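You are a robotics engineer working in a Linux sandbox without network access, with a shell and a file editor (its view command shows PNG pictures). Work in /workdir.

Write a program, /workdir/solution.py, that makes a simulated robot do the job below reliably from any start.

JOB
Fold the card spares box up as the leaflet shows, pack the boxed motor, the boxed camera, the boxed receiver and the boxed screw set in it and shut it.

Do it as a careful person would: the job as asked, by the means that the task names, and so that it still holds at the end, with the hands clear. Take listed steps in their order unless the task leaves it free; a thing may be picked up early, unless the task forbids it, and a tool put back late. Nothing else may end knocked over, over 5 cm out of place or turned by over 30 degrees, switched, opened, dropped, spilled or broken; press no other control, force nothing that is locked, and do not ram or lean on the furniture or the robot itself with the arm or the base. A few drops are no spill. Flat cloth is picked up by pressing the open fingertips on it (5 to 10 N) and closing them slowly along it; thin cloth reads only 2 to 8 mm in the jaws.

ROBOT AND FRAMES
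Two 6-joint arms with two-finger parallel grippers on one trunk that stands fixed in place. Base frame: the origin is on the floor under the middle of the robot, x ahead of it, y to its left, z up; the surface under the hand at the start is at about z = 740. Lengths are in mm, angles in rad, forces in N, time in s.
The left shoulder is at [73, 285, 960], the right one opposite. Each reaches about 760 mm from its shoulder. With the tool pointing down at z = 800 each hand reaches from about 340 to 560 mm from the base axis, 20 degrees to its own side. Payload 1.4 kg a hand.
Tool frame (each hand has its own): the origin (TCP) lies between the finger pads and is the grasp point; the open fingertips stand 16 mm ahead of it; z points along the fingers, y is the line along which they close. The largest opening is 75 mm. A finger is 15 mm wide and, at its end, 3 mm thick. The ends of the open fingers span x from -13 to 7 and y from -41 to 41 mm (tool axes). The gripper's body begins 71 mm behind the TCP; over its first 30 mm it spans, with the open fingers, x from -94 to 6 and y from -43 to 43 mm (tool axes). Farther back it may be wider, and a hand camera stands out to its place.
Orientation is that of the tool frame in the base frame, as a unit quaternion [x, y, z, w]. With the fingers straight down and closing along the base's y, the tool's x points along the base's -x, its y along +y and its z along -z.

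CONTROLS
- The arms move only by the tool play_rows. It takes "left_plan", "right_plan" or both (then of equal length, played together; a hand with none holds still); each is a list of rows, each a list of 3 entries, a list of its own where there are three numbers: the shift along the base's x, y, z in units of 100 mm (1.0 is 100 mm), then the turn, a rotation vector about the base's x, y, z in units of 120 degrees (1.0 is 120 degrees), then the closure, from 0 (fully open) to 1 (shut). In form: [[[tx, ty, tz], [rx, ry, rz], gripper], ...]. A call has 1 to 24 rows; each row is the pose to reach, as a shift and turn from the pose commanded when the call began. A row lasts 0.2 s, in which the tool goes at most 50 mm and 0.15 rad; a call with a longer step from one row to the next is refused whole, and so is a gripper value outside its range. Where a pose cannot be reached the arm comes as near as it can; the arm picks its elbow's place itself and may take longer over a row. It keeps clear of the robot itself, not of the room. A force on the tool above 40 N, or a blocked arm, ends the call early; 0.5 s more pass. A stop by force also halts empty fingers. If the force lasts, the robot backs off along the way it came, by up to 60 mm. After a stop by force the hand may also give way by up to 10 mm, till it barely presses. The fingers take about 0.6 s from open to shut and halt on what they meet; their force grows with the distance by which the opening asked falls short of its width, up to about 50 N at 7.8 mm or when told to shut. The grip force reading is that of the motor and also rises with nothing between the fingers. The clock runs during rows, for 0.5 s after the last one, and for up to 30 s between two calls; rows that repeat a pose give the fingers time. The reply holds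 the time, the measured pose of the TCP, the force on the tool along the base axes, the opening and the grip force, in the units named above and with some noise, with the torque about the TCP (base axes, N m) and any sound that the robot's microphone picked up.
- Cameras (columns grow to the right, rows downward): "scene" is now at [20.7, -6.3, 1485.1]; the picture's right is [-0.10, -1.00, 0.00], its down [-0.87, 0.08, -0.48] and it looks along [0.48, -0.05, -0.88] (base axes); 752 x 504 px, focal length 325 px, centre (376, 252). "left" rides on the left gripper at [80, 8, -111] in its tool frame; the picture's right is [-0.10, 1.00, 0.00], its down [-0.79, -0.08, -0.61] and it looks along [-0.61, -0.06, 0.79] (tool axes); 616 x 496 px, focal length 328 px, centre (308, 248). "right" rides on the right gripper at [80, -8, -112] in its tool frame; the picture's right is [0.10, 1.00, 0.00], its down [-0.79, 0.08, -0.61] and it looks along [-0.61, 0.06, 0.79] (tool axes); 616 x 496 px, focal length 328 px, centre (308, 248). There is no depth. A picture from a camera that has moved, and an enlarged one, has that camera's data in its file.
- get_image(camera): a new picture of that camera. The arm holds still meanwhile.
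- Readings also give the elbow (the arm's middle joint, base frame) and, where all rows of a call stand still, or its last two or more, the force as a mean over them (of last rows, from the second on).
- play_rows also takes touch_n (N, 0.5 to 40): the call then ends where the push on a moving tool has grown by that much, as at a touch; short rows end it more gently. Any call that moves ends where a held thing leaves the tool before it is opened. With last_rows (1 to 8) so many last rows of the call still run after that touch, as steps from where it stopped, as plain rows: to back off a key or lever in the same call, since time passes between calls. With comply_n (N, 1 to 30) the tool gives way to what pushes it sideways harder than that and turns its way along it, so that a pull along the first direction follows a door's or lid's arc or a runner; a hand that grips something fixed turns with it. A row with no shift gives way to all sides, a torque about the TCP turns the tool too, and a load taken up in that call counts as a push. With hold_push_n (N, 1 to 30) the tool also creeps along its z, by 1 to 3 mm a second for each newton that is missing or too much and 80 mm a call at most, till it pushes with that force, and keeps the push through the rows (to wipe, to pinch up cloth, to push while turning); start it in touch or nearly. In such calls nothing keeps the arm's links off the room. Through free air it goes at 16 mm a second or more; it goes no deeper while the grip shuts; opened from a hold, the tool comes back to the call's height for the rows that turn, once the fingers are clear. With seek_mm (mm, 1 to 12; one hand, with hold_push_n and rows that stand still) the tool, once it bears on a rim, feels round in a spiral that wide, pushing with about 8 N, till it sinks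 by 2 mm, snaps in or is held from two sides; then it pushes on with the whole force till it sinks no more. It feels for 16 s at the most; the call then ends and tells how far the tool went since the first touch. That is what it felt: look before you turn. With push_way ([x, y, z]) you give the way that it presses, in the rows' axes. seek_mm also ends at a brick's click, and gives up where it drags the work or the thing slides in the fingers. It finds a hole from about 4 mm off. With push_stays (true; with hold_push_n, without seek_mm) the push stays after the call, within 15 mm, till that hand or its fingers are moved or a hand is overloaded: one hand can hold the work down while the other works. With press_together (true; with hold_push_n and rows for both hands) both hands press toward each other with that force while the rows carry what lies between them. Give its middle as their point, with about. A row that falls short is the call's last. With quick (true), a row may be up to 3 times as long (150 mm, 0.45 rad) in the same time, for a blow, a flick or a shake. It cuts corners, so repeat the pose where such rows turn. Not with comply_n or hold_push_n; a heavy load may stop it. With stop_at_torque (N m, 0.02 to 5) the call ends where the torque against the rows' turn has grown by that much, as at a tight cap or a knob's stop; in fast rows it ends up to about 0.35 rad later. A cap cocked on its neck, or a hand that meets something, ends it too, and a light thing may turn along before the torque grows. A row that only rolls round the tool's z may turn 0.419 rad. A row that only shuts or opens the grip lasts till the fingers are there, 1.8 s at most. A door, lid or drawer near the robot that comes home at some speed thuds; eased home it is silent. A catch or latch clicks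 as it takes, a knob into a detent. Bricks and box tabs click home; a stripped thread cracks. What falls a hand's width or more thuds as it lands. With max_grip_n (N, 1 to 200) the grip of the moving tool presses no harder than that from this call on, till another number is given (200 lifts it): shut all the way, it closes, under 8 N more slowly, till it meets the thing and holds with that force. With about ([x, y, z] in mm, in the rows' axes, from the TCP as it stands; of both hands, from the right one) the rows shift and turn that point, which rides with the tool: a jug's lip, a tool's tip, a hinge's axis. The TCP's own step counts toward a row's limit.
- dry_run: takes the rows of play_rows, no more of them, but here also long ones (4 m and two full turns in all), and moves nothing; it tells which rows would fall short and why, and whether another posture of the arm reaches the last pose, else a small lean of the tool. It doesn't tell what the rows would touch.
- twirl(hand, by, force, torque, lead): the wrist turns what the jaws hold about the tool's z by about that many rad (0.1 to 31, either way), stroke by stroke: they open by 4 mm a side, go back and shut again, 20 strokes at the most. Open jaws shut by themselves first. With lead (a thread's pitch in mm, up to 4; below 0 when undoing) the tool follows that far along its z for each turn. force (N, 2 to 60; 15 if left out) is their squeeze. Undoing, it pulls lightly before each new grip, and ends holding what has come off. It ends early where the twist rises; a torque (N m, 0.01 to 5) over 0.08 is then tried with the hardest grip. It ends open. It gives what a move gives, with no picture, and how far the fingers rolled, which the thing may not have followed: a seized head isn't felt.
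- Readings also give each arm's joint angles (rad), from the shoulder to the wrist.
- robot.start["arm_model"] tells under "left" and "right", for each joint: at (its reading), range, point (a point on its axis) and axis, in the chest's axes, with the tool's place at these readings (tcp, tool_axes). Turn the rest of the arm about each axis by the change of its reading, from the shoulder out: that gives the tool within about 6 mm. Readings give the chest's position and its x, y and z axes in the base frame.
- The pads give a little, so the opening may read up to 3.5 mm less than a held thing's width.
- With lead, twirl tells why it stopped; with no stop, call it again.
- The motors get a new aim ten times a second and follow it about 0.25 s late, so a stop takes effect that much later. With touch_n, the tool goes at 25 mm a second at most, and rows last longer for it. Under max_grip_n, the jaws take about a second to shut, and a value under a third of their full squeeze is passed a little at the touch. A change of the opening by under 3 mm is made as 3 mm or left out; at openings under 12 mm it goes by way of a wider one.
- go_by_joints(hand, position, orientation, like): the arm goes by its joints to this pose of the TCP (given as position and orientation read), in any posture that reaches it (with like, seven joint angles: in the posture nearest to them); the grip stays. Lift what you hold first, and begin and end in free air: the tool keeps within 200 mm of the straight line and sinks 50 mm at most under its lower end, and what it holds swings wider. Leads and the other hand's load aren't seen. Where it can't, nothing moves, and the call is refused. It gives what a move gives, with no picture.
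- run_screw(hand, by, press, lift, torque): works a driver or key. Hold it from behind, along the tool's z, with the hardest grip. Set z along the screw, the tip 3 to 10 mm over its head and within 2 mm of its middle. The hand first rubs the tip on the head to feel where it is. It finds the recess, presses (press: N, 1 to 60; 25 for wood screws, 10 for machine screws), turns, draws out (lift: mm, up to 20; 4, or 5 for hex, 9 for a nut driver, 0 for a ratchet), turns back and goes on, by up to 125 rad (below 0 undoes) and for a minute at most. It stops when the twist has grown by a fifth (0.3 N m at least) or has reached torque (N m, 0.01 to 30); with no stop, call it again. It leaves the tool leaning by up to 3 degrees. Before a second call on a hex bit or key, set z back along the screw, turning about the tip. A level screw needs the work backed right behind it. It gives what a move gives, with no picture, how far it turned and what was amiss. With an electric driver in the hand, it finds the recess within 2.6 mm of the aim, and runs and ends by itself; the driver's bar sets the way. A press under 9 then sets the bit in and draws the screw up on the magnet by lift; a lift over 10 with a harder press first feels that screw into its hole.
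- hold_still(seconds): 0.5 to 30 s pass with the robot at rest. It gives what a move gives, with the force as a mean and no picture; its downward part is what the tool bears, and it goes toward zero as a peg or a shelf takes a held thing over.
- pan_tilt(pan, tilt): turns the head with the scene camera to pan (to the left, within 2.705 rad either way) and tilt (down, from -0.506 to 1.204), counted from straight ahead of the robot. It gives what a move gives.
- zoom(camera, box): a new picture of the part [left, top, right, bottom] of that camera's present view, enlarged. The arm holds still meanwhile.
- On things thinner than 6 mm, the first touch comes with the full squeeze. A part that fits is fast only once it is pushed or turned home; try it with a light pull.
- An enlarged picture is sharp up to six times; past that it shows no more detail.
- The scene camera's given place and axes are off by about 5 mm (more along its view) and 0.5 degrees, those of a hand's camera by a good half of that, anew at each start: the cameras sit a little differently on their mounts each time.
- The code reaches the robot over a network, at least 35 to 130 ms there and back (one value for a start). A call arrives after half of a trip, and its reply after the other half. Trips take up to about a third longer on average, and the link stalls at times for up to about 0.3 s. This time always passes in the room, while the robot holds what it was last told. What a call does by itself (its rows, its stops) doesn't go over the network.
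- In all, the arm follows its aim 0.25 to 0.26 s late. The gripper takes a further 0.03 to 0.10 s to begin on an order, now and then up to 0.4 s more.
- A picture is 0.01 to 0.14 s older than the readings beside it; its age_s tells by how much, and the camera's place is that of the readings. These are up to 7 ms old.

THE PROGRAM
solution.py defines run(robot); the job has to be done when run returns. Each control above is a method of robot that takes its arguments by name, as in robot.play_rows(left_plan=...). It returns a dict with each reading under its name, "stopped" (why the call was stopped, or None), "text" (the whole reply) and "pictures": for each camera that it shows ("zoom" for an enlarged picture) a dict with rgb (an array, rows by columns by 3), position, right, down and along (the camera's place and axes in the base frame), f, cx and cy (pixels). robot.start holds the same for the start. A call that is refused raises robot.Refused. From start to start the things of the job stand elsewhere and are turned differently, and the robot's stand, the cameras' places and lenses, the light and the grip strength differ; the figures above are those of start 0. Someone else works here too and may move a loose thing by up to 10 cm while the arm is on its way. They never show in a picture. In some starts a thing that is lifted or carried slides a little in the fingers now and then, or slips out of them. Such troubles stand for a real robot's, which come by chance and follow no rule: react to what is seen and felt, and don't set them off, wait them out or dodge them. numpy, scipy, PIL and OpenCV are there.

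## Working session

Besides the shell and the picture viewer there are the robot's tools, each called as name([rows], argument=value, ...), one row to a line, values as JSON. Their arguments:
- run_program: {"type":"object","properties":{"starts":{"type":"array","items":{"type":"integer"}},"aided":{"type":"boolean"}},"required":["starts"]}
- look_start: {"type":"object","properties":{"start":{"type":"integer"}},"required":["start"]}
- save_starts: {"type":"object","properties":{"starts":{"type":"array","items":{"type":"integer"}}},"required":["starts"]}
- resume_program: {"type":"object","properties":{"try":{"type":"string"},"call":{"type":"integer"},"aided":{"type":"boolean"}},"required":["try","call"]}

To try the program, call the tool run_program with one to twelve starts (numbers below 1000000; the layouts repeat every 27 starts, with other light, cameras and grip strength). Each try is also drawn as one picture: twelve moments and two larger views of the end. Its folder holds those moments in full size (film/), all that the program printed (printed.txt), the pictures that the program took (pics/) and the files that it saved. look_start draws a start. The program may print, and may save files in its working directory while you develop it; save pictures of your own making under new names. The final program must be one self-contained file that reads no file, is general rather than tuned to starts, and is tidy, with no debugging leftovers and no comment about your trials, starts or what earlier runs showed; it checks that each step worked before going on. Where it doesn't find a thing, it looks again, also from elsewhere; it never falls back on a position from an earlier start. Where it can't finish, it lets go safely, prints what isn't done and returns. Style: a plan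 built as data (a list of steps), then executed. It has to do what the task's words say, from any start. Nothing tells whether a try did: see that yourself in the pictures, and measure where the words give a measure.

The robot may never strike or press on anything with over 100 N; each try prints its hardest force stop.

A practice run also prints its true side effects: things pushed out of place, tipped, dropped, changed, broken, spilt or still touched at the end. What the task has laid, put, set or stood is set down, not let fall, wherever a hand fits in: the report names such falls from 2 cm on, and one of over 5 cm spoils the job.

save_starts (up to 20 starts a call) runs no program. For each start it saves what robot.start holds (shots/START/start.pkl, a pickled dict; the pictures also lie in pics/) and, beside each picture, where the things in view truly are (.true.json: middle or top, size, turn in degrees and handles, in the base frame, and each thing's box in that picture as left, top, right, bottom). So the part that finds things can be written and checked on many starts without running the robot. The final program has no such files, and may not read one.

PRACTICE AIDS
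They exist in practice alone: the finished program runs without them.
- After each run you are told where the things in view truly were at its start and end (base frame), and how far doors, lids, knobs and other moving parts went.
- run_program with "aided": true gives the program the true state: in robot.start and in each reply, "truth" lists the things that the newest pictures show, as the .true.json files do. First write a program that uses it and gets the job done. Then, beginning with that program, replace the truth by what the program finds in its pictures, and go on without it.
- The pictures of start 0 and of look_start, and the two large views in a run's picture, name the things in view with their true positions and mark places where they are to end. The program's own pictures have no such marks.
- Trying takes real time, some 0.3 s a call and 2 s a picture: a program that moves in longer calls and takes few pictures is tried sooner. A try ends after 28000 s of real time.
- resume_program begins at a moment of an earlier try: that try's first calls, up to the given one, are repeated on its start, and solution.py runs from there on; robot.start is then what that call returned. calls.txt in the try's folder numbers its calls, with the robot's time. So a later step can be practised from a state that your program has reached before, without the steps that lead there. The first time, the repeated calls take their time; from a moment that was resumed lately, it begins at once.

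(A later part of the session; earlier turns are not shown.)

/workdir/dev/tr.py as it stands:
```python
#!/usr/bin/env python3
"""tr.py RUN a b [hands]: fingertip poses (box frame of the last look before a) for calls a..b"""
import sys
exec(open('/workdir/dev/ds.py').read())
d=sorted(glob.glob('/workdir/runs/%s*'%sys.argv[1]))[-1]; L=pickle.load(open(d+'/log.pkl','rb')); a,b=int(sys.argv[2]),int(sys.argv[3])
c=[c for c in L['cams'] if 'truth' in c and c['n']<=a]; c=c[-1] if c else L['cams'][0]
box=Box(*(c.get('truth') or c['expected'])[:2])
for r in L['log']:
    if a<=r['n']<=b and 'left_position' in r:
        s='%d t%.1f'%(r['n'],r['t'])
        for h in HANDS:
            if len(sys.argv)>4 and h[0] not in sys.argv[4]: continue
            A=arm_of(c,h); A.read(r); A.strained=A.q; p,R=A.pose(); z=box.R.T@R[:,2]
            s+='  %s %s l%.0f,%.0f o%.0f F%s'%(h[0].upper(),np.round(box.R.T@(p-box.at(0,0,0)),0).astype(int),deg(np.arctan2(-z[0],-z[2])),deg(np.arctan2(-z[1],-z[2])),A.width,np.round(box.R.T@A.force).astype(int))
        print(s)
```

```bash
cd /workdir && dev/oo 058_start36 'set the sides' 230; for s in 29 14 7 35; do echo "== $s"; dev/oo 058_start$s 'roll the inner' 200 | sed -n '1,14p'; done
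```

```text
M set the sides upright 0
257 upright | 384,68,747 -95 3 B=4 F=48 in=1 lbe=84 lfe=88 L=92 rbe=80 rfe=88 R=92 top=4 | L [-15 99 29] l0,31 o0.0 F[ 0 5 -3] R [ -17 -102 27] l1,-30 o0.0 F[-1 -7 0]
267 LOOK | 384,68,741 -95 0 lfe=84 L=87 R=88 |
M roll the inner wall over 0
276 113 | 382,62,741 -96 0 F=91 in=12 lfe=91 top=18 | L [-85 19 87] l-5,33 o49.0 F[-8 0 1] R [ 37 -41 -1] l-1,-30 o74.5 F[ 1 1 18]
278 157 | 382,62,741 -96 0 lfe=94 top=54 | L [-65 18 68] l-4,34 o49.3 F[-4 1 4] R [ 37 -41 -1] l-1,-30 o74.5 F[ 1 0 19]
280 203 | 382,62,741 -96 0 L=90 top=98 | L [-63 17 36] l-4,34 o49.6 F[0 0 5] R [ 37 -41 -1] l-1,-30 o74.5 F[ 1 0 21]
282 237 | 382,62,741 -96 0 in=43 lfe=90 | L [-66 14 24] l-4,35 o29.1 F[1 0 7] R [ 37 -41 -1] l-1,-30 o74.5 F[ 1 1 20]
286 shut | 383,62,741 -96 0 F=88 in=72 top=89 | L [-71 15 24] l-2,35 o17.4 F[1 0 2] R [ 37 -41 -1] l-1,-30 o74.5 F[ 0 1 21]
 # 287 right hand out of reach, row 10 (row 10: the arm would meet the other arm; short by 5.0 mm and 0.0 rad)
290 alone | 386,61,742 -96 0 in=84 top=82 | L [-69 15 24] l-3,35 o15.4 F[0 0 1]
292 leant | 386,61,741 -96 0 F=91 in=109 top=72 | L [-77 16 21] l15,36 o13.4 F[ 1 0 19]
299 LOOK | 319,415,947 -2 23 |
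M firm the left back ear 0
 # 303 stopped in row 4 (right hand): the force on the tool passed its limit at 40 N (the readings are from after the stop); the commanded pose is now the measured one
FAILED firm the left back ear stopped in row 4 (right hand): the force on the tool passed its limit at 40 N (the readings are from after the stop); the commanded pose is now the measured one
312 LOOK | 321,418,953 0 21 |
M firm the left back ear 1
 # 315 stopped in row 7 (right hand): the force on the tool passed its limit at 40 N (the readings are from after the stop); the commanded pose is now the measured one
FAILED firm the left back ear stopped in row 7 (right hand): the force on the tool passed its limit at 40 N (the readings are from after the stop); the commanded pose is now the measured one
324 LOOK | 320,418,952 -1 22 |
M firm the left back ear 2
 # 328 stopped in row 8 (right hand): the force on the tool passed its limit at 40 N (the readings are from after the stop); the commanded pose is now the measured one
FAILED firm the left back ear stopped in row 8 (right hand): the force on the tool passed its limit at 40 N (the readings are from after the stop); the commanded pose is now the measured one
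337 LOOK | 321,418,952 0 22 |
LEFT ['firm the left back ear']
M end
== 29
M roll the inner wall over 0
249 113 | 386,99,741 -98 0 F=91 in=12 lbe=84 lfe=91 L=85 rbe=87 rfe=90 R=87 top=15 | L [-86 21 86] l-5,33 o49.3 F[-8 -1 0] R [ 41 -47 2] l-2,-29 o74.9 F[ 1 -2 25]
251 157 | 386,99,741 -98 0 top=52 | L [-65 19 67] l-4,33 o49.7 F[-4 0 4] R [ 41 -47 2] l-2,-29 o74.9 F[-1 -3 25]
253 203 | 386,99,741 -98 0 F=87 in=16 L=90 R=90 top=98 | L [-63 17 35] l-4,34 o46.9 F[ 1 -1 6] R [ 41 -47 2] l-2,-29 o74.9 F[-1 -3 26]
255 237 | 386,99,741 -98 0 in=43 | L [-66 16 23] l-3,34 o29.4 F[1 1 7] R [ 41 -47 2] l-2,-29 o74.9 F[ 0 -2 26]
259 shut | 386,99,741 -98 0 in=83 top=83 | L [-72 16 23] l-2,35 o15.4 F[0 1 3] R [ 41 -47 2] l-2,-29 o74.9 F[ 0 -2 25]
262 alone | 393,98,742 -98 0 B=2 F=90 in=105 top=71 | L [-67 16 24] l-4,35 o10.1 F[ 1 -1 0]
 # 263 heard: click, click
264 leant | 392,99,741 -98 0 in=92 top=88 | L [-72 17 18] l14,35 o12.9 F[ 0 -2 19]
272 LOOK | 390,100,741 -99 0 in=102 top=77 |
M firm the left back ear 0
282 ear | 390,101,741 -99 0 lbe=166 | L [52 96 9] l-7,-0 o13.3 F[ 4 0 -2] R [-38 -51 4] l1,-25 o0.0 F[ 0 -2 24]
291 LOOK | 391,101,741 -99 0 lbe=92 |
M firm the right back ear 0
== 14
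M roll the inner wall over 0
265 113 | 377,112,741 -98 0 F=91 in=12 lbe=86 lfe=91 L=83 rbe=86 rfe=92 R=87 top=16 | L [-86 21 87] l-5,32 o49.9 F[-8 -1 0] R [ 41 -45 1] l-2,-30 o74.6 F[ 0 -2 22]
267 157 | 377,113,741 -98 0 lfe=95 top=54 | L [-65 18 67] l-5,34 o50.4 F[-5 -1 4] R [ 41 -45 1] l-2,-30 o74.6 F[-1 -2 22]
269 203 | 377,113,741 -98 0 F=87 in=16 lfe=90 L=90 R=90 top=97 | L [-64 17 37] l-3,34 o47.5 F[ 1 -2 6] R [ 41 -45 1] l-2,-30 o74.6 F[-1 -3 23]
271 237 | 377,113,741 -98 0 in=44 | L [-66 16 24] l-3,34 o29.0 F[1 0 8] R [ 41 -45 1] l-2,-30 o74.6 F[-1 -1 22]
275 shut | 378,113,741 -98 0 in=94 top=76 | L [-72 16 23] l-2,35 o13.7 F[1 0 3] R [ 41 -45 0] l-2,-29 o74.6 F[-1 -2 23]
278 alone | 378,113,744 -98 2 B=3 F=90 in=109 top=71 | L [-75 17 23] l-2,35 o8.4 F[ 1 -1 2]
 # 279 heard: click, click
280 leant | 377,114,741 -98 0 in=89 top=91 | L [-80 18 19] l16,35 o13.9 F[-1 -3 19]
289 LOOK | 379,114,741 -99 0 in=97 top=82 |
M firm the right back ear 0
299 ear | 379,114,741 -99 0 rbe=164 | L [-37 50 2] l0,25 o0.0 F[ 1 1 22] R [ 60 -94 8] l-20,-0 o13.4 F[2 3 0]
309 LOOK | 379,114,741 -99 0 |
M raise the back wall and lid 0
== 7
M roll the inner wall over 0
291 113 | 386,117,741 -96 0 F=91 in=12 lbe=84 lfe=91 L=85 rbe=-10 rfe=90 R=87 top=15 | L [-88 19 87] l-4,33 o49.3 F[-8 -2 1] R [ 44 -47 3] l-3,-30 o74.8 F[ 0 -3 24]
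293 157 | 387,117,741 -96 0 lfe=94 top=55 | L [-66 20 66] l-4,33 o49.5 F[-4 0 4] R [ 44 -47 3] l-3,-30 o74.8 F[-1 -2 26]
295 203 | 387,117,741 -96 0 in=15 L=91 rfe=93 R=90 top=98 | L [-64 19 35] l-4,33 o49.7 F[ 1 -1 6] R [ 44 -47 3] l-3,-30 o74.8 F[ 0 -3 24]
297 237 | 387,117,741 -96 0 in=43 lfe=91 | L [-64 16 23] l-4,33 o29.5 F[0 0 8] R [ 44 -47 3] l-3,-30 o74.8 F[-1 -2 25]
301 shut | 387,117,741 -96 0 F=88 in=76 rfe=90 top=87 | L [-70 16 23] l-2,35 o17.2 F[0 0 4] R [ 44 -47 3] l-3,-30 o74.8 F[-2 -3 25]
304 alone | 390,117,742 -96 0 B=2 in=86 top=80 | L [-68 16 23] l-3,35 o15.2 F[0 0 1]
 # 305 heard: click, click
306 leant | 393,116,741 -96 0 F=91 in=98 | L [-71 20 19] l14,34 o13.2 F[-1 -2 21]
315 LOOK | 392,117,741 -97 0 |
M firm the right back ear 0
325 ear | 392,117,741 -97 0 | L [-38 49 3] l1,25 o0.0 F[ 0 1 23] R [ 61 -98 7] l-21,0 o13.2 F[ 3 3 -1]
335 LOOK | 392,117,741 -97 0 |
M raise the back wall and lid 0
== 35
M roll the inner wall over 0
278 113 | 393,155,741 -99 0 F=91 in=12 lbe=84 lfe=90 L=86 rbe=89 rfe=90 R=87 top=15 | L [-89 21 85] l-4,32 o49.2 F[-7 -1 2] R [ 42 -44 2] l-2,-30 o75.0 F[ 1 0 19]
280 157 | 393,155,741 -99 0 lfe=93 top=59 | L [-67 21 63] l-4,32 o49.6 F[-5 -1 4] R [ 42 -44 2] l-2,-30 o75.0 F[ 1 -1 20]
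282 203 | 393,155,741 -99 0 in=19 L=90 R=90 top=98 | L [-67 18 35] l-3,33 o46.9 F[1 0 7] R [ 42 -44 2] l-2,-30 o75.0 F[ 0 0 20]
284 237 | 393,155,741 -99 0 in=45 lfe=90 | L [-66 16 23] l-3,34 o28.9 F[1 0 7] R [ 42 -44 2] l-2,-30 o75.0 F[ 2 0 19]
288 shut | 393,155,741 -99 0 in=87 top=80 | L [-71 18 22] l-3,35 o15.4 F[-1 1 2] R [ 43 -44 2] l-2,-30 o75.0 F[ 1 0 20]
291 alone | 395,155,743 -99 0 B=2 in=106 top=70 | L [-71 18 23] l-3,35 o10.3 F[ 0 0 -1]
 # 292 heard: click, click
293 leant | 394,157,741 -99 0 in=90 top=90 | L [-79 18 17] l15,35 o14.1 F[ 0 -1 19]
301 LOOK | 400,155,741 -99 0 in=99 top=80 |
M firm the right back ear 0
311 ear | 400,155,741 -99 0 rbe=164 | L [-36 49 2] l1,25 o0.0 F[ 2 1 21] R [ 66 -94 8] l-26,-0 o13.5 F[ 3 4 -2]
320 LOOK | 400,155,741 -99 0 |
M raise the back wall and lid 0
```

```bash
cd /workdir && dev/oo 058_start35 'pack the boxed screw' 210; echo; dev/oo 058_start35 . 210 | grep -B3 -A3 blocked; echo == 29; dev/oo 058_start29 'shut the lid' 210
```

```text
M pack the boxed screw set 0
FAILED pack the boxed screw set the right hand did not get hold of the boxed screw set
528 LOOK | 357,160,741 -106 0 B=43 F=90 in=100 lbe=86 lfe=90 llw=89 L=90 rfe=90 top=79 |
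 boxed screw set [ 129.1 -195.2 15. ] 0
M pack the boxed screw set 1
545 LOOK | 357,160,741 -106 0 |
 boxed screw set [ 35.6 -37.7 14. ] 0
M pack the boxed motor 0
562 LOOK | 357,160,741 -106 0 |
 boxed motor [-16.7 36.9 18. ] 0
M pack the boxed camera 0
579 LOOK | 357,160,741 -106 0 |
 boxed camera [-19.7 -36.8 17. ] 0
M shut the lid 0
591 LOOK | 390,166,742 -81 0 rbe=89 R=89 | R [-76 -55 41] l0,-57 o8.6 F[-2 -2 4]
598 120 | 388,166,742 -80 0 lid=28 lf=56 rlw=88 | L [ 22 48 153] l1,40 o0.0 F[5 3 0] R [-77 -56 40] l1,-57 o8.6 F[-2 -1 5]
602 LOOK | 386,166,741 -79 0 lbe=90 | L [ 27 46 153] l2,40 o0.0 F[4 3 0] R [-75 -92 105] l-0,-56 o23.6 F[ 0 0 -2]
M leant
605 thumb | 386,165,741 -78 0 B=90 lid=32 lf=76 | L [ 25 46 152] l2,40 o0.0 F[3 1 0] R [-22 -22 168] l-19,-39 o0.0 F[3 1 2]
608 alone | 386,165,741 -78 0 lid=64 lf=73 | L [ 24 58 192] l3,41 o0.0 F[ 0 0 -2] R [-79 -23 91] l-11,-38 o0.0 F[0 0 3]
613 backed | 386,165,741 -78 0 lid=72 lf=60 | L [32 -2 68] l23,33 o74.7 F[ 1 1 12] R [-69 -25 90] l-13,-38 o0.0 F[-3 0 0]
615 held | 386,165,741 -78 0 lf=57 | L [31 -2 68] l23,33 o74.7 F[ 1 0 11] R [-86 -20 96] l-11,-38 o0.0 F[ 3 2 -1]
M low
617 before | 386,165,741 -78 0 | L [31 -2 68] l23,33 o74.7 F[ 1 0 11] R [-100 10 65] l5,-39 o0.0 F[-4 -3 1]
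619 sweep | 386,165,741 -78 0 | L [31 -3 69] l23,33 o74.7 F[ 3 0 11] R [-94 8 64] l7,-38 o0.0 F[-4 -2 1]
621 sweep | 386,165,741 -78 0 lid=69 lf=84 | L [30 -3 69] l23,33 o74.7 F[ 3 1 12] R [-79 7 61] l3,-38 o0.0 F[1 3 0]
623 sweep | 386,165,741 -78 0 lid=72 | L [30 -4 68] l23,33 o74.9 F[ 6 0 13] R [-79 6 52] l-3,-38 o0.0 F[ 0 3 -2]
625 sweep | 386,165,741 -78 0 | L [30 -5 68] l23,33 o75.0 F[ 6 1 11] R [-79 5 50] l-10,-38 o0.0 F[-6 2 1]
627 in | 386,165,741 -78 0 | L [25 -1 65] l8,32 o74.7 F[ 9 2 20] R [-79 6 51] l-16,-39 o0.0 F[-3 1 2]
629 off | 385,166,741 -78 0 B=87 lid=86 lf=51 | L [29 4 56] l7,30 o74.9 F[-1 0 12] R [-91 -10 79] l-19,-40 o0.0 F[ 2 3 -2]
631 home | 385,166,741 -78 0 B=91 lf=15 | L [24 3 52] l2,30 o74.9 F[ 3 1 18] R [-92 -12 78] l-18,-39 o0.0 F[ 2 2 -2]
639 LOOK | 385,166,741 -78 0 B=52 lbe=87 lid=52 lf=32 |
M shut the lid 1
649 LOOK | 393,166,742 -80 0 | R [-77 -57 41] l-0,-56 o8.6 F[-2 -4 7]
655 120 | 390,167,741 -79 0 lid=61 | L [ 18 45 154] l1,40 o0.0 F[4 1 1] R [-79 -56 41] l1,-56 o8.6 F[-2 -4 7]
659 LOOK | 386,164,741 -79 0 | L [ 24 46 152] l2,40 o0.0 F[3 0 1] R [-76 -88 104] l-0,-56 o23.6 F[-1 0 -2]
M leant
662 thumb | 386,164,741 -79 0 | L [ 24 46 152] l2,40 o0.0 F[ 3 1 -1] R [-76 -25 102] l-12,-37 o0.0 F[0 1 2]
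665 alone | 386,164,741 -79 0 lid=57 | L [ 27 59 191] l2,41 o0.0 F[ 0 -1 -1] R [-77 -25 96] l-12,-37 o0.0 F[1 0 2]
670 backed | 436,137,741 -94 0 B=36 lid=53 | L [34 4 53] l21,30 o75.0 F[0 0 3] R [-62 -25 101] l-15,-38 o0.0 F[ 1 1 -1]
672 held | 436,137,741 -94 0 | L [34 4 53] l21,30 o75.0 F[-1 0 1] R [-81 -19 109] l-11,-38 o0.0 F[ 0 0 -3]
M low
674 before | 436,137,741 -94 0 | L [34 4 52] l21,30 o75.0 F[-1 0 2] R [-99 9 68] l5,-39 o0.0 F[-3 -3 1]
676 sweep | 436,137,741 -94 0 lid=56 | L [27 6 52] l23,29 o75.0 F[-1 2 1] R [-87 8 68] l5,-39 o0.0 F[-4 -3 0]
678 sweep | 436,137,741 -94 0 B=33 | L [21 7 53] l24,29 o75.0 F[3 1 2] R [-63 6 68] l-1,-39 o0.0 F[2 1 0]
680 sweep | 436,137,741 -94 0 B=30 lbe=84 | L [11 8 54] l26,30 o75.0 F[0 1 3] R [-41 6 63] l-12,-39 o0.0 F[ 4 3 -1]
682 sweep | 436,137,741 -94 0 B=25 | L [ 4 10 55] l28,29 o74.9 F[2 1 3] R [-29 1 66] l-23,-39 o0.0 F[ 3 3 -1]
684 in | 436,137,741 -94 0 B=45 | L [-2 12 43] l13,27 o74.9 F[ 3 0 12] R [-40 1 65] l-27,-40 o0.0 F[ 2 3 -1]
686 off | 436,137,741 -94 0 | L [ 0 15 44] l13,27 o74.7 F[-6 0 8] R [-91 -11 78] l-19,-39 o0.0 F[ 2 3 -1]
688 home | 436,137,741 -94 0 | L [-2 13 39] l7,27 o74.7 F[-2 0 15] R [-93 -13 77] l-19,-38 o0.0 F[ 1 4 -2]
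695 LOOK | 443,136,741 -94 0 lid=51 lf=47 |
M shut the lid 2
705 LOOK | 388,166,741 -80 0 rbe=92 | R [-75 -56 40] l0,-57 o8.6 F[-2 -2 6]
712 120 | 385,168,741 -79 0 in=103 lid=61 | L [ 17 45 155] l2,40 o0.0 F[3 2 1] R [-77 -56 39] l2,-57 o8.6 F[-2 -3 7]
716 LOOK | 384,166,741 -78 0 rlw=85 | L [ 22 44 154] l3,40 o0.0 F[3 1 0] R [-77 -92 104] l-1,-56 o23.6 F[-1 1 -2]
M leant
719 thumb | 384,166,741 -78 0 | L [ 22 44 154] l3,40 o0.0 F[ 2 1 -1] R [-73 -24 99] l-13,-38 o0.0 F[-1 1 2]
722 alone | 384,167,741 -78 0 lid=55 | L [ 26 59 195] l2,41 o0.0 F[ 0 0 -2] R [-74 -26 94] l-13,-38 o0.0 F[0 0 2]
727 backed | 404,105,741 -107 0 lid=88 | L [50 -4 65] l19,33 o74.9 F[1 2 9] R [-64 -25 98] l-15,-38 o0.0 F[-1 -1 -1]
729 held | 404,105,741 -107 0 | L [50 -4 65] l19,33 o74.9 F[2 3 9] R [-86 -20 102] l-11,-38 o0.0 F[ 4 3 -1]
M low
731 before | 404,105,741 -107 0 | L [50 -4 65] l19,33 o74.7 F[1 2 8] R [-101 9 67] l5,-39 o0.0 F[-3 -3 1]
733 sweep | 404,105,741 -107 0 | L [49 -4 65] l19,33 o74.9 F[0 2 9] R [-86 8 67] l5,-39 o0.0 F[-5 -3 1]
735 sweep | 404,104,741 -107 0 lf=104 | L [39 -1 64] l21,33 o74.9 F[2 4 8] R [-61 9 69] l-2,-39 o0.0 F[ 2 2 -1]
737 sweep | 404,104,741 -107 0 | L [38 -1 63] l21,33 o75.0 F[ 1 3 10] R [-43 6 63] l-12,-39 o0.0 F[ 3 3 -2]
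739 sweep | 396,99,741 -107 0 B=10 | L [11 -3 59] l27,33 o74.7 F[ 3 -1 6] R [-26 2 68] l-25,-40 o0.0 F[ 0 2 -2]
741 in | 383,113,741 -100 0 | L [-25 12 39] l18,28 o74.9 F[ 6 -2 8] R [-59 1 48] l-22,-38 o0.0 F[ 1 3 -3]
743 off | 393,124,741 -102 0 | L [ 2 22 33] l12,25 o74.9 F[-2 0 1] R [-90 -14 79] l-19,-39 o0.0 F[2 3 0]
745 home | 388,131,741 -100 0 | L [-7 24 18] l8,24 o74.9 F[ 4 -1 2] R [-90 -15 78] l-19,-39 o0.0 F[ 2 2 -1]
753 LOOK | 388,131,741 -100 0 lf=57 |
M press the front wall home 0
759 pressed | 388,131,742 -100 0 in=86 top=93 | L [-81 59 47] l2,30 o6.1 F[ 1 1 24] R [-80 -64 45] l1,-29 o6.3 F[ 0 -3 24]
766 LOOK | 388,131,741 -100 0 |
LEFT []
M end

159 right front ear | 402,166,741 -98 0 rfe=161 | L [23 39 2] l0,24 o0.0 F[ 1 2 18] R [-51 -74 28] l5,-24 o0.0 F[-5 -4 1]
168 LOOK | 402,166,741 -98 0 rfe=85 |
M fold the left back ear in 0
 # 172 stopped in row 12 (right hand): the arm was blocked (hand on something outside); the commanded pose is now the measured one
FAILED fold the left back ear in stopped in row 12 (right hand): the arm was blocked (hand on something outside); the commanded pose is now the measured one
182 LOOK | 399,165,741 -99 0 |
M fold the left back ear in 1
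192 left back ear | 399,165,742 -99 0 lbe=160 rlw=1 | L [39 74 21] l3,23 o0.0 F[ 5 0 -1] R [105 -21 3] l-9,-34 o0.0 F[ 1 0 18]
== 29
M shut the lid 0
572 LOOK | 376,104,742 -89 0 B=41 F=90 in=104 lbe=92 lfe=90 L=90 rbe=89 rfe=90 R=89 top=77 | R [-75 -56 39] l-1,-56 o8.8 F[-2 -1 4]
578 120 | 374,106,742 -87 1 llw=89 lid=28 lf=56 rlw=88 | L [ 23 51 149] l1,39 o0.0 F[5 2 0] R [-77 -56 39] l1,-56 o8.8 F[-1 -2 6]
582 LOOK | 370,105,741 -86 0 | L [ 30 48 148] l3,39 o0.0 F[4 2 0] R [-76 -91 109] l-2,-56 o23.4 F[-1 1 -3]
M leant
585 thumb | 370,105,741 -85 0 B=91 lid=31 lf=76 | L [ 29 47 148] l3,39 o0.0 F[ 3 1 -1] R [-19 -21 170] l-19,-39 o0.0 F[3 2 2]
588 alone | 370,105,741 -85 0 lid=66 lf=70 | L [ 29 59 190] l4,41 o0.0 F[ 0 0 -2] R [-79 -21 91] l-11,-38 o0.0 F[ 0 -1 2]
593 backed | 370,105,741 -85 0 lid=71 lf=60 | L [31 -1 67] l23,32 o74.5 F[ 1 1 12] R [-72 -23 91] l-13,-38 o0.0 F[-2 0 -1]
595 held | 370,105,741 -85 0 lf=56 | L [31 -1 67] l23,32 o74.5 F[ 0 1 12] R [-86 -19 101] l-11,-38 o0.0 F[3 2 0]
M low
597 before | 370,105,741 -85 0 | L [31 -1 67] l23,32 o74.5 F[ 1 1 11] R [-102 9 63] l6,-38 o0.0 F[-3 -2 1]
599 sweep | 370,105,741 -85 0 | L [31 -1 67] l23,32 o74.5 F[ 2 0 12] R [-94 9 64] l7,-38 o0.0 F[-4 -3 0]
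601 sweep | 370,105,741 -85 0 lid=68 lf=81 | L [29 -2 68] l23,32 o74.9 F[ 4 0 14] R [-81 8 61] l3,-38 o0.0 F[-1 2 0]
603 sweep | 370,105,741 -85 0 lf=93 | L [29 -3 67] l23,32 o74.9 F[ 5 1 13] R [-75 8 57] l-4,-38 o0.0 F[-1 3 -1]
605 sweep | 370,105,741 -85 0 lf=104 | L [30 -3 67] l23,32 o74.9 F[ 8 2 14] R [-65 7 55] l-14,-39 o0.0 F[-4 2 -1]
607 in | 369,104,741 -85 0 lid=83 | L [23 -2 53] l8,30 o74.5 F[ 6 0 16] R [-68 3 49] l-19,-38 o0.0 F[0 4 0]
609 off | 369,104,741 -85 0 B=86 lbe=89 lid=87 lf=90 | L [29 1 54] l7,30 o74.9 F[-4 -1 11] R [-89 -10 83] l-20,-40 o0.0 F[ 2 3 -1]
611 home | 369,104,741 -85 0 lid=92 lf=87 | L [26 0 49] l2,30 o74.9 F[ 0 -2 16] R [-90 -11 83] l-20,-40 o0.0 F[ 1 3 -2]
619 LOOK | 369,104,741 -85 0 |
M press the front wall home 0
625 pressed | 369,104,741 -85 0 in=86 lf=84 top=94 | L [-82 65 43] l2,28 o5.9 F[ 1 0 25] R [-77 -65 46] l1,-28 o5.9 F[-1 -1 24]
632 LOOK | 369,104,741 -85 0 |
LEFT []
M end
```

```bash
cd /workdir && dev/oo 058_start7 . 210 | grep -B4 -A8 'FAILED' | head -60; echo; for s in 14 7; do echo == $s; dev/oo 058_start$s 'shut the lid' 210; done
```

```text
192 LOOK | 390,133,742 -97 0 lbe=84 |
M fold the right back ear in 0
202 right back ear | 389,133,741 -98 0 R=65 | L [104 21 3] l1,24 o0.0 F[ 1 2 19] R [ 78 -43 58] l-3,-31 o0.0 F[-1 -1 2]
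 # 205 stopped in row 17 (right hand): the arm was blocked; the commanded pose is now the measured one
FAILED fold the right back ear in stopped in row 17 (right hand): the arm was blocked; the commanded pose is now the measured one
215 LOOK | 374,113,742 -103 0 |
M set the box back in place 0
231 LOOK | 389,122,741 -98 0 |
M raise the front wall 0
242 under | 389,125,768 -96 10 R=79 | L [-155 84 7] l0,38 o0.0 F[-2 7 3] R [ -6 -97 70] l-3,-5 o2.0 F[-3 -4 0]
246 rests | 386,119,748 -97 5 R=88 | L [-154 82 6] l-0,38 o0.0 F[0 5 2] R [-16 -99 127] l-9,-6 o29.9 F[ 0 0 -1]
251 held | 382,115,741 -95 0 F=12 in=2 top=3 | L [-159 76 7] l1,38 o0.0 F[-1 4 -2] R [ 6 -32 3] l-5,-26 o75.0 F[ 0 -3 24]
253 35 | 382,115,741 -95 0 F=38 | L [-146 77 36] l0,38 o0.0 F[-6 7 -2] R [ 6 -32 3] l-5,-26 o75.0 F[ 0 -3 24]
--
550 LOOK | 342,128,741 -103 0 |
 boxed screw set [ 34.1 -40.3 14. ] 0
M pack the boxed motor 0
 # 558 stopped in row 12 (right hand): the held thing left the tool; the commanded pose is now the measured one
FAILED pack the boxed motor stopped in row 12 (right hand): the held thing left the tool; the commanded pose is now the measured one
568 LOOK | 342,128,741 -103 0 |
 boxed motor [ -23.2 -128.7 15. ] 0
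M pack the boxed motor 1
586 LOOK | 342,128,741 -103 0 |
 boxed motor [-21.3 38.1 18. ] 0
M pack the boxed camera 0
604 LOOK | 342,128,741 -103 0 |
 boxed camera [-19.7 -38.5 17. ] 0

== 14
M shut the lid 0
572 LOOK | 362,117,742 -87 0 B=42 F=90 in=102 lfe=90 L=90 rbe=92 rfe=90 R=90 top=78 | R [-75 -56 39] l1,-56 o8.6 F[-1 -1 2]
578 120 | 361,118,742 -86 0 llw=88 lid=29 lf=56 rlw=88 | L [ 24 48 152] l1,40 o0.0 F[4 2 0] R [-77 -56 38] l2,-56 o8.6 F[-1 -1 5]
582 LOOK | 360,118,741 -85 0 | L [ 26 46 152] l2,40 o0.0 F[5 2 0] R [-72 -89 113] l-1,-57 o23.5 F[ 0 1 -2]
M leant
585 thumb | 360,117,741 -85 0 B=91 lbe=90 lid=33 lf=71 | L [ 24 45 151] l2,40 o0.0 F[2 1 0] R [-24 -22 166] l-19,-39 o0.0 F[0 1 4]
588 alone | 360,117,741 -85 0 lid=66 lf=68 | L [ 23 61 190] l2,41 o0.0 F[-1 -1 -2] R [-80 -22 90] l-11,-38 o0.0 F[-1 -1 3]
593 backed | 360,117,741 -85 0 lid=72 lf=56 | L [30 -2 68] l23,32 o74.4 F[ 1 2 12] R [-65 -23 94] l-15,-38 o0.0 F[ 0 0 -2]
595 held | 360,117,741 -85 0 | L [30 -2 68] l23,32 o74.4 F[ 0 2 10] R [-86 -21 102] l-11,-38 o0.0 F[ 1 2 -2]
M low
597 before | 360,117,741 -85 0 | L [30 -2 68] l23,32 o74.4 F[ 0 1 11] R [-102 11 65] l5,-39 o0.0 F[-1 -2 2]
599 sweep | 360,117,741 -85 0 | L [29 -1 68] l23,33 o74.4 F[ 1 0 11] R [-95 9 63] l7,-38 o0.0 F[-4 -3 1]
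601 sweep | 360,117,741 -85 0 lid=68 lf=80 | L [29 -3 69] l23,33 o74.4 F[ 4 1 13] R [-81 8 64] l3,-38 o0.0 F[-1 2 0]
603 sweep | 360,117,741 -85 0 lf=92 | L [29 -3 69] l23,33 o74.6 F[ 6 2 13] R [-74 8 58] l-4,-38 o0.0 F[-2 3 0]
605 sweep | 360,117,741 -85 0 B=88 lid=71 lf=104 | L [31 -4 68] l23,33 o74.9 F[ 7 3 15] R [-63 6 56] l-15,-38 o0.0 F[-5 1 -1]
607 in | 360,117,741 -85 0 lid=83 | L [23 -3 55] l9,31 o74.6 F[ 5 0 17] R [-67 2 50] l-19,-38 o0.0 F[-1 4 0]
609 off | 359,116,741 -85 0 lid=87 lf=90 rbe=89 | L [29 0 56] l7,31 o74.6 F[-3 0 11] R [-91 -10 82] l-19,-40 o0.0 F[ 2 4 -2]
611 home | 359,116,741 -85 0 lid=95 lf=84 | L [25 -2 50] l2,31 o74.4 F[ 1 0 15] R [-92 -11 82] l-19,-39 o0.0 F[ 1 3 -1]
619 LOOK | 360,116,741 -85 0 |
M press the front wall home 0
625 pressed | 360,116,742 -85 0 in=90 top=91 | L [-83 61 44] l2,29 o6.5 F[ 1 0 25] R [-79 -62 46] l1,-29 o5.5 F[ 1 0 24]
632 LOOK | 360,117,741 -85 0 |
LEFT []
M end
== 7
M shut the lid 0
616 LOOK | 370,137,742 -81 0 B=42 F=90 in=102 lbe=86 lfe=90 L=90 rbe=-20 rfe=90 R=89 top=79 | R [-72 -58 40] l-1,-57 o8.6 F[-3 -1 3]
622 120 | 370,137,742 -81 0 llw=89 lid=30 lf=56 rlw=88 | L [ 22 50 150] l0,39 o0.0 F[4 3 0] R [-72 -59 40] l-0,-57 o8.6 F[-2 0 6]
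626 LOOK | 368,137,741 -80 0 | L [ 25 49 150] l1,39 o0.0 F[3 2 1] R [-74 -93 108] l-1,-56 o23.5 F[-1 0 -2]
M leant
629 thumb | 367,136,741 -79 0 B=91 lbe=90 lf=70 | L [ 22 49 149] l1,39 o0.0 F[2 1 0] R [-23 -20 169] l-19,-39 o0.0 F[2 1 4]
632 alone | 367,136,741 -79 0 lid=65 | L [ 24 60 194] l1,41 o0.0 F[ 1 -1 0] R [-78 -18 92] l-11,-39 o0.0 F[0 0 3]
637 backed | 367,136,741 -79 0 B=88 lid=72 lf=61 | L [32 -2 68] l22,32 o74.1 F[-1 1 11] R [-68 -19 94] l-14,-39 o0.0 F[-1 0 -1]
639 held | 367,136,741 -79 0 lf=57 | L [32 -2 68] l22,32 o74.1 F[ 0 1 10] R [-85 -20 102] l-11,-38 o0.0 F[ 4 2 -1]
M low
641 before | 367,136,741 -80 0 | L [33 -2 68] l22,32 o74.1 F[-1 1 12] R [-103 11 64] l6,-39 o0.0 F[-3 -3 2]
643 sweep | 367,136,741 -80 0 | L [33 -2 68] l22,32 o74.4 F[ 1 1 12] R [-91 11 66] l6,-39 o0.0 F[-4 -1 0]
645 sweep | 367,136,741 -79 0 B=85 lf=69 | L [32 -3 68] l22,32 o74.4 F[ 4 1 14] R [-84 11 63] l3,-39 o0.0 F[ 0 3 -1]
647 sweep | 367,136,741 -79 0 lf=90 | L [33 -3 68] l22,32 o74.4 F[ 5 1 14] R [-72 11 55] l-5,-39 o0.0 F[ 0 4 -3]
649 sweep | 367,135,741 -79 0 lf=104 | L [31 -4 68] l23,32 o74.4 F[ 8 2 14] R [-63 9 55] l-15,-39 o0.0 F[-1 5 -2]
651 in | 366,135,741 -79 0 lid=87 | L [27 -2 54] l7,30 o74.6 F[ 4 -1 14] R [-67 0 47] l-19,-38 o0.0 F[1 3 0]
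653 off | 366,135,741 -79 0 lf=90 | L [29 -2 56] l7,30 o74.4 F[-4 -1 10] R [-91 -10 83] l-19,-40 o0.0 F[ 2 3 -2]
655 home | 366,135,741 -79 0 lid=93 lf=86 | L [27 -2 50] l1,30 o74.4 F[-1 0 16] R [-92 -11 82] l-19,-39 o0.0 F[ 1 3 -2]
663 LOOK | 367,135,741 -79 0 |
M press the front wall home 0
669 pressed | 367,135,741 -79 0 in=91 top=89 | L [-79 65 44] l1,28 o6.4 F[ 0 1 26] R [-73 -63 48] l-0,-29 o5.5 F[-1 -3 24]
676 LOOK | 368,135,741 -79 0 |
LEFT []
M end
```

```bash
cd /workdir && grep -n 'rbe' runs/058_start7/out.txt | sed 's/| box//' | awk '{for(i=1;i<=NF;i++) if($i ~ /^rbe=/) printf "%s %s %s; ", $1, $2, $i; }' | cut -c1-2500; echo; python3 dev/tr.py 058_start7 195 206 r; ls runs/058_start7 runs/058_start7/film
```

```text
19:141 left rbe=-12; 22:162 right rbe=-12; 25:182 left rbe=-12; 28:202 right rbe=-10; 35:242 under rbe=-10; 36:246 rests rbe=-10; 37:251 held rbe=-10; 38:253 35 rbe=-10; 39:255 70 rbe=-10; 40:257 over rbe=-10; 43:272 upright rbe=-10; 46:291 113 rbe=-10; 47:293 157 rbe=-10; 48:295 203 rbe=-10; 49:297 237 rbe=-10; 50:301 shut rbe=-10; 51:304 alone rbe=-10; 53:306 leant rbe=-10; 56:325 ear rbe=-10; 59:346 LOOK rbe=-10; 71:414 LOOK rbe=-19; 72:419 under rbe=-19; 73:422 taken rbe=-19; 74:429 far rbe=-19; 77:453 LOOK rbe=-19; 83:492 LOOK rbe=-19; 106:616 LOOK rbe=-20; 

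195 t378.5  R [ -15 -494  246] l-12,-2 o0 F[-1  1 -2]
196 t381.5  R [ -15 -494  247] l-12,-2 o0 F[ 1  0 -2]
197 t382.3  R [ -15 -495  247] l-12,-2 o0 F[-1  1 -2]
198 t386.4  R [  87 -130   81] l9,-22 o0 F[-2 -3  0]
199 t388.7  R [ 124 -104   28] l-0,-29 o0 F[-1  0  2]
200 t392.1  R [ 86 -80  -9] l5,-25 o0 F[2 0 4]
201 t396.7  R [ 75 -46  57] l-3,-30 o0 F[-1 -1  2]
203 t399.0  R [104 -60  29] l1,-28 o0 F[-2 -1 -1]
204 t401.5  R [ 77 -83  44] l6,-23 o0 F[2 2 0]
205 t406.0  R [ -22 -493  237] l-11,-2 o0 F[-2  0 -2]
206 t408.0  R [  -6 -495  255] l-14,-2 o0 F[-3  1 -2]
runs/058_start7:
calls.txt
film
film.png
log.pkl
out.txt
pics
printed.txt
solution.py

runs/058_start7/film:
00_0s.png
01_44s.png
02_89s.png
03_136s.png
04_211s.png
05_302s.png
06_378s.png
07_522s.png
08_715s.png
09_887s.png
10_1038s.png
11_1162s.png
```

```bash
cd /workdir && cat dev/ds.py dev/m.py dev/smoke.py dev/b.sh; ls dev keep keep/058/058_start7/pics | head -150 | tr '\n' ' '
```

```text
"""datasets: pictures with logged camera, truth and joints"""
import pickle, glob, json, os
from PIL import Image
exec(open('/workdir/dev/off.py').read())
def load(run):
    d = run if os.path.isdir(run) else [p for p in ('/workdir/keep/054/' + run, '/workdir/keep/' + run, '/workdir/runs/' + run) if os.path.isdir(p)][0]
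    L = pickle.load(open(d + '/log.pkl', 'rb')); fs = [f for f in sorted(glob.glob(d + '/pics/*.png'), key=lambda f: int(os.path.basename(f).split('_')[0])) if '/000_' not in f]
    fs = fs[-len(L['cams']):]
    for c, f in zip(L['cams'], fs): c['file'] = f
    return L
def cam(c): return Camera(np.asarray(Image.open(c['file']).convert('RGB')), c['p'], c['R'], c['f'], c['centre'])
def arm_of(c, h):
    a = Arm.__new__(Arm); a.hand = h; a.base = vec(60, 300 * SIDE[h], 900); a.error = c['error'][h]; a.q = a.strained = c['q'][h]; return a
def true_spheres(c, h):
    a = arm_of(c, h); s = spheres(h, a.q + a.offsets(a.q, a.error), c['width'][h]); s[:, :3] = a.base + (s[:, :3] - a.base) @ expm(a.error[6:9]).T + a.error[9:12]; return s
def sheet(ims, cols, w, name='m'):
    h = int(w * min(i.shape[0] / i.shape[1] for i in ims)); W = Image.new('RGB', (w * cols, h * ((len(ims) + cols - 1) // cols)))
    for k, i in enumerate(ims):
        s = min(w / i.shape[1], h / i.shape[0]); W.paste(Image.fromarray(np.ascontiguousarray(i)).resize((int(i.shape[1] * s), int(i.shape[0] * s)), Image.LANCZOS), (k % cols * w, k // cols * h))
    W.save('/workdir/pics/%s.png' % name)
#!/usr/bin/env python3
"""montage: m.py RUN cols width names..."""
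import sys, glob
from PIL import Image, ImageDraw
run=sorted(glob.glob('/workdir/runs/%s*'%('' if sys.argv[1]=='last' else sys.argv[1])),key=lambda p:int(p.split('/')[-1].split('_')[0]))[-1]
cols=int(sys.argv[2]); w=int(sys.argv[3]); fs=[]
for n in sys.argv[4:] or ['*']:
    if n.startswith('f'): fs+=sorted(glob.glob(run+'/film/%s*.png'%n[1:]))
    elif '-' in n and n[0].isdigit():
        a,b=map(int,n.split('-')); fs+=[f for f in sorted(glob.glob(run+'/pics/*.png')) if a<=int(f.split('/')[-1].split('_')[0])<=b]
    elif n.isdigit(): fs+=sorted(glob.glob(run+'/pics/%03d_*.png'%int(n)))
    elif n.startswith('/'): fs+=sorted(glob.glob(run+n))
    else: fs+=[f for f in sorted(glob.glob(run+'/pics/*%s*.png'%n)) if '/000_' not in f]
ims=[Image.open(f).convert('RGB') for f in fs]
h=int(w*min(i.height/i.width for i in ims))
W=Image.new('RGB',(w*cols,h*((len(ims)+cols-1)//cols)))
for k,(f,i) in enumerate(zip(fs,ims)):
    s=min(w/i.width,h/i.height); i=i.resize((int(i.width*s),int(i.height*s)),Image.LANCZOS)
    d=ImageDraw.Draw(i); t=f.split('/')[-1][:-4]; d.rectangle([0,0,6*len(t)+4,12],fill='black'); d.text((2,0),t,fill='yellow')
    W.paste(i,((k%cols)*w,(k//cols)*h))
W.save('/workdir/pics/m.png'); print(run,len(ims),W.size)
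"""kinematic smoke test of solution.py: exceptions, joint limits, hand-hand / plate clearances"""
import sys, os, pickle, json, numpy as np
sys.path.insert(0, '/workdir'); os.chdir('/tmp')
import solution as S
def spheres(h, q, o):
    p, R, pts, _ = S.chain(h, q); L = []
    for z in (0, 15, 30, 45, 60, 72, 85):
        for x in np.linspace(np.interp(z, (0, 54, 72), (-6, -57, -94)), 6, 2 + z // 15):
            for k in (-1, 1): L.append((x, k * min(45, o / 2 + 3 + .12 * z + .0016 * z * z), -z, 0))
    L += [(x, y, z, 0) for x in (-94, -68, -42, -16, 10) for y in (-45, -22, 0, 22, 45) for z in (-87, -110)]
    L += [(-44, 0, z, 29) for z in (-125, -150)] + [(85, 8 * S.SIDE[h], -131, 17), (20, 0, -135, 6), (50, 0, -131, 6)]
    L = np.array(L, float); W = np.c_[p + (L[:, :3] + [0, 0, 16]) @ R.T, L[:, 3]]
    return np.r_[W, links(h, q)]
def links(h, q):
    p, R, pts, ax = S.chain(h, q); sh, el, fa, wr = pts[1:5]; f = S.unit(fa - el)
    R2 = np.column_stack([f, ax[1], np.cross(f, ax[1])]) @ S.ry(np.arctan2(60, 245))
    L = [(wr, 42), (wr + 64 * S.SIDE[h] * ax[4], 42), (fa, 46)] + [(el + R2 @ S.vec(x, 0, 60), r) for x, r in ((180, 36), (120, 36), (65, 40), (10, 45))] + [(sh + t * (el - sh), r) for t, r in ((1, 56), (.75, 52), (.5, 42))]
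    return np.array([[*a, r] for a, r in L])
def real(a, q, o):
    c = spheres(a.hand, q + a.offsets(q, a.error), o); c[:, :3] = a.base + (c[:, :3] - a.base) @ S.expm(a.error[6:9]).T + a.error[9:12]; return c
LAG = float(os.environ.get('LAG', 95))
ERRORS = pickle.load(open('/workdir/dev/errors.pkl', 'rb'))
INIT = S.Arm.__init__
def errors(lay):
    key = int(os.environ.get('ERR', lay if lay in ERRORS else lay + 27 if lay + 27 in ERRORS else 0))
    def init(a, hand, start): INIT(a, hand, start); a.error = ERRORS[key][hand].copy() if key in ERRORS else a.error
    S.Arm.__init__ = init
import glob
def truth(i):
    T = {}
    for f in glob.glob('/workdir/shots/%d/pics/*.true.json' % i):
        for a in json.load(open(f))['things']: T[a['name']] = a
    return T
def boxdist(c, lo, hi):
    d = np.maximum(np.array(lo) - c[:, :3], c[:, :3] - np.array(hi)); return (np.linalg.norm(np.maximum(d, 0), axis=1) + np.minimum(d.max(1), 0) - c[:, 3]).min()
ROOM = json.load(open('/workdir/dev/room.json')) if os.path.exists('/workdir/dev/room.json') else {}
class Fake:
    class Refused(Exception): pass
    def __init__(s, lay):
        s.start = pickle.load(open('/workdir/shots/%d/start.pkl' % lay, 'rb')); s.n = 0; s.rows = s.sent = 0; s.warn = {}; s.lay = lay
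        s.T = truth(lay); s.start['truth'] = list(s.T.values()); s.tray = S.vec(*s.T['order tray']['centre'][:2]); s.room = dict(tub=list(s.tray + (95, 610)), leaf=max(695, s.tray[0] + 365), edge=s.tray[0] - 170)
        st = pickle.loads(S.zlib.decompress(S.base64.b64decode(S.STATE))) if S.STATE else None
        s.aim = {h: st['arms'][h]['aim'] if st else S.Arm(h, s.start).aim for h in S.HANDS}; s.w = {h: 0. for h in S.HANDS}; s.n = st['n'] if st else 0
        if st: s.tray = st['extra'].get('tray', S.vec(339, -173)); s.room = dict(s.room, tub=list(s.tray + (95, 610)))
        s.q = {h: S.inverse(h, *s.aim[h]) for h in S.HANDS}
        errors(lay); s.arms = {h: S.Arm(h, s.start) for h in S.HANDS}
        if st:
            for h in S.HANDS: s.arms[h].error = st['arms'][h]['error']
    def reply(s):
        r = dict(stopped=None, text='', pictures={}, t=0., heard='click')
        for h in S.HANDS:
            q = s.q[h]; r.update({h + '_joint angles': np.insert(q, 2, 0), h + '_position': S.chain(h, q)[0], h + '_width': max(2, s.w[h]), h + '_force': [0, 0, 0], h + '_torque': [0, 0, 0], h + '_finger_force': 0})
        return r
    def note(s, key, value, info=''):
        f = sys._getframe(); names = []
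        while f:
            if f.f_code.co_filename.endswith('solution.py') and f.f_code.co_name not in ('call', 'send', 'move', 'travel', 'run', 'experiment', 'early', 'late', 'execute', 'go'):
                names.append(f.f_code.co_name + ''.join(':' + str(f.f_locals[k]) for k in ('panel', 'place') if k in f.f_locals and f.f_code.co_name.startswith(('fold', 'raise_lid'))))
            f = f.f_back
        key = (key, names[-1])
        if key not in s.warn or value < s.warn[key][0]: s.warn[key] = (value, s.n, info)
    def packing(s):
        f = sys._getframe()
        while f:
            if f.f_code.co_name in ('pack', 'shut_lid', 'tuck_in', 'lower_lid'): return True
            f = f.f_back
    def check(s, q, tag):
        B = {h: spheres(h, q[h], s.w[h]) if tag else real(s.arms[h], q[h], s.w[h]) for h in S.HANDS}; a, b = B['left'], B['right']
        D = np.linalg.norm(a[:, None, :3] - b[None, :, :3], axis=2) - a[:, None, 3] - b[None, :, 3]; d = D.min()
        nm = lambda i: ['upper', 'elbow', 'elbow', 'fa4', 'fa3', 'fa2', 'fa1', 'pitchlink', 'motor', 'wrist', 'stalk', 'stalk', 'cam', 'cyl', 'cyl'][len(a) - 1 - i] if len(a) - 1 - i < 15 else 'body' if len(a) - 1 - i < 65 else 'finger'
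        if d < 16: s.note('hands' + tag, d, '/'.join(map(nm, np.unravel_index(D.argmin(), D.shape))))
        for h in S.HANDS:
            c = B[h][:-3]; d = np.hypot(np.maximum(c[:, 0] - 147, 0), np.maximum(c[:, 2] - 893, 0)) - c[:, 3] - 14 * (c[:, 3] > 0) - 4 * (c[:, 3] == 0)
            if d.min() < 6 and tag: s.note('plate ' + h + tag, d.min(), nm(int(d.argmin())))
            if tag: continue
            d = boxdist(c, (*s.room['tub'], 0), (900, 900, 830))
            if d < 20: s.note('tub ' + h, d, nm(int(np.argmin([boxdist(c[i:i + 1], (*s.room['tub'], 0), (900, 900, 830)) for i in range(len(c))]))))
            d = s.room['leaf'] - (c[:, 0] + c[:, 3] - .25 * (c[:, 2] - 740)).max()
            if d < 15: s.note('leaf ' + h, d)
            d = (c[30:, 2] - c[30:, 3]).min() - 740
            if d < 3: s.note('table ' + h, d)
            if not s.packing():
                d = min(boxdist(c, (*(S.vec(*t['centre'][:2]) - 30), 0), (*(S.vec(*t['centre'][:2]) + 30), 2 * t['centre'][2] - 744)) for k, t in s.T.items() if k.startswith('boxed'))
                if d < 8: s.note('parts ' + h, d)
    def send(s, rows):
        s.sent = s.rows + len(next(iter(rows.values())))
        for i in range(len(next(iter(rows.values())))):
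            for h in rows:
                q = s.q[h] = rows[h][i][0]; s.w[h] = rows[h][i][1]; m = np.minimum(q - S.JOINT_LOW, S.JOINT_HIGH - q)
                if m.min() < .04: s.note('limit %s j%d' % (h, m.argmin()), S.deg(m.min()), np.round(S.chain(h, q)[0]))
            if i % 2 == 0: s.check(s.q, '')
    def play_rows(s, **k):
        n = max(len(k.get(h + '_plan', [])) for h in S.HANDS); s.rows += n; start = dict(s.aim)
        for i in range(n):
            for h in S.HANDS:
                if h + '_plan' in k:
                    t, r, _ = k[h + '_plan'][i]; s.aim[h] = (start[h][0] + 100 * np.array(t), S.expm(np.array(r) * S.rad(120)) @ start[h][1])
            if i == n - 1:
                for h in S.HANDS:
                    p, R = S.chain(h, s.q[h])[:2]; lag = S.norm(p - s.aim[h][0]); dq = S.deg(np.abs(S.inverse(h, *s.aim[h]) - s.q[h]))
                    if lag > LAG and s.sent <= s.rows: s.note('lag ' + h, -lag, 'turn %.0f j%d %.0f' % (S.deg(S.norm(S.logm(R @ s.aim[h][1].T))), dq.argmax(), dq.max()))
            if i % 3 == 2 or i == n - 1: s.check({h: S.inverse(h, *s.aim[h]) for h in S.HANDS}, ' aim')
        s.n += 1; return s.reply()
    def hold_still(s, **k): s.n += 1; s.rows += 5 * k['seconds']; return s.reply()
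    def go_by_joints(s, **k): s.n += 1; return s.reply()
    def pan_tilt(s, **k): return s.reply()
    def get_image(s, camera): s.n += 1; return dict(text='', pictures={camera: s.start['pictures'][camera]})
    def zoom(s, camera, box): s.n += 1; return dict(text='', pictures={'zoom': s.start['pictures'][camera]})
def one(lay):
    os.makedirs('/tmp/s%d' % lay, exist_ok=True); os.chdir('/tmp/s%d' % lay); S._OUT.clear()
    f = Fake(lay); S.SMOKE = f
    def spy(rig, rows, **o): f.send(rows); return SEND(rig, rows, **o)
    S.Rig.send = spy; b = f.T['card spares box']; S.find_blank = lambda rig: (S.vec(*b['centre'][:2]), S.rad(b['yaw'] + 90))
    S.check_grip = lambda *a: None; S.Spy.show = lambda *a: None; S.truth_pose = lambda T, n: S.find_blank(None)
    S.run(f); t = open('out.txt').read()
    return f.warn, t[t.index('Traceback') if 'Traceback' in t else -700:] if 'Error' in t or 'Failed' in t else '', f.n, f.rows
SEND = S.Rig.send
if __name__ == '__main__':
    lays = [int(a) for a in sys.argv[1:]] or [1]; W = {}
    for lay, (warn, err, n, rows) in zip(lays, multiprocessing.Pool(2).map(one, lays, 1)):
        for k, v in warn.items(): W.setdefault(k, []).append((lay, *v))
        if err: print(lay, err[-600:])
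    for (k, where), L in W.items(): L.sort(key=lambda l: l[1]); print(k, where, ' '.join('%d:%.0f' % l[:2] for l in L[:6]), '(%d)' % len(L), L[0][3])
    print('smoke done', n, 'calls', rows, 'rows')
#!/bin/bash
# b.sh EXP.py [RUN TAG]
cd /workdir
{ cat src/*.py dev/dbg.py
if [ -n "$2" ]; then python3 -c "
import pickle,zlib,base64,glob,sys
r=sorted(glob.glob('runs/$2*'))[-1]
s=pickle.load(open(r+'/log.pkl','rb'))['states']['$3']
print('STATE = %r'%base64.b64encode(zlib.compress(pickle.dumps(s))).decode()); print('resume',r[5:],s['n'],file=sys.stderr)"
else echo "STATE = None"; fi
cat $1; } > solution.py
python3 -c "import solution"
dev: a1.py a2.py a3.py a4.py a5.py a6.py b.sh cal.pkl dbg.py ds.py e1.py e2.py e3.py e4.py errors.pkl go kin.py lib.py m.py mk.sh o off.py oo p.py plan.py scan.py smoke.py tr.py util.py x.py  keep: 044_start1 048_start1 054 055 056 057 058 50_fold_052.py src_048 src_056  keep/058/058_start7/pics: 000_left.json 000_left.png 000_right.json 000_right.png 000_scene.json 000_scene.png 002_zoom.json 002_zoom.png 003_zoom.json 003_zoom.png 006_left.json 006_left.png 008_left.json 008_left.png 011_left.json 011_left.png 013_left.json 013_left.png 016_left.json 016_left.png 018_left.json 018_left.png 021_left.json 021_left.png 023_left.json 023_left.png 027_right.json 027_right.png 030_right.json 030_right.png 032_right.json 032_right.png 035_right.json 035_right.png 037_right.json 037_right.png 040_right.json 040_right.png 042_right.json 042_right.png 045_right.json 045_right.png 047_zoom.json 047_zoom.png 048_zoom.json 048_zoom.png 049_zoom.json 049_zoom.png 050_zoom.json 050_zoom.png 051_zoom.json 051_zoom.png 052_zoom.json 052_zoom.png 059_zoom.json 059_zoom.png 062_zoom.json 062_zoom.png 066_zoom.json 066_zoom.png 067_zoom.json 067_zoom.png 068_zoom.json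 068_zoom.png 069_zoom.json 069_zoom.png 070_zoom.json 070_zoom.png 071_zoom.json 071_zoom.png 072_zoom.json 072_zoom.png 078_zoom.json 078_zoom.png 080_zoom.json 080_zoom.png 084_zoom.json 084_zoom.png 085_zoom.json 085_zoom.png 086_zoom.json 086_zoom.png 087_zoom.json 087_zoom.png 088_zoom.json 088_zoom.png 089_zoom.json 089_zoom.png 090_zoom.json 090_zoom.png 115_zoom.json 115_zoom.png 128_zoom.json 128_zoom.png 129_zoom.json 129_zoom.png 130_zoom.json 130_zoom.png 131_zoom.json 131_zoom.png 132_zoom.json 132_zoom.png 133_zoom.json 133_zoom.png 152_zoom.json 
```

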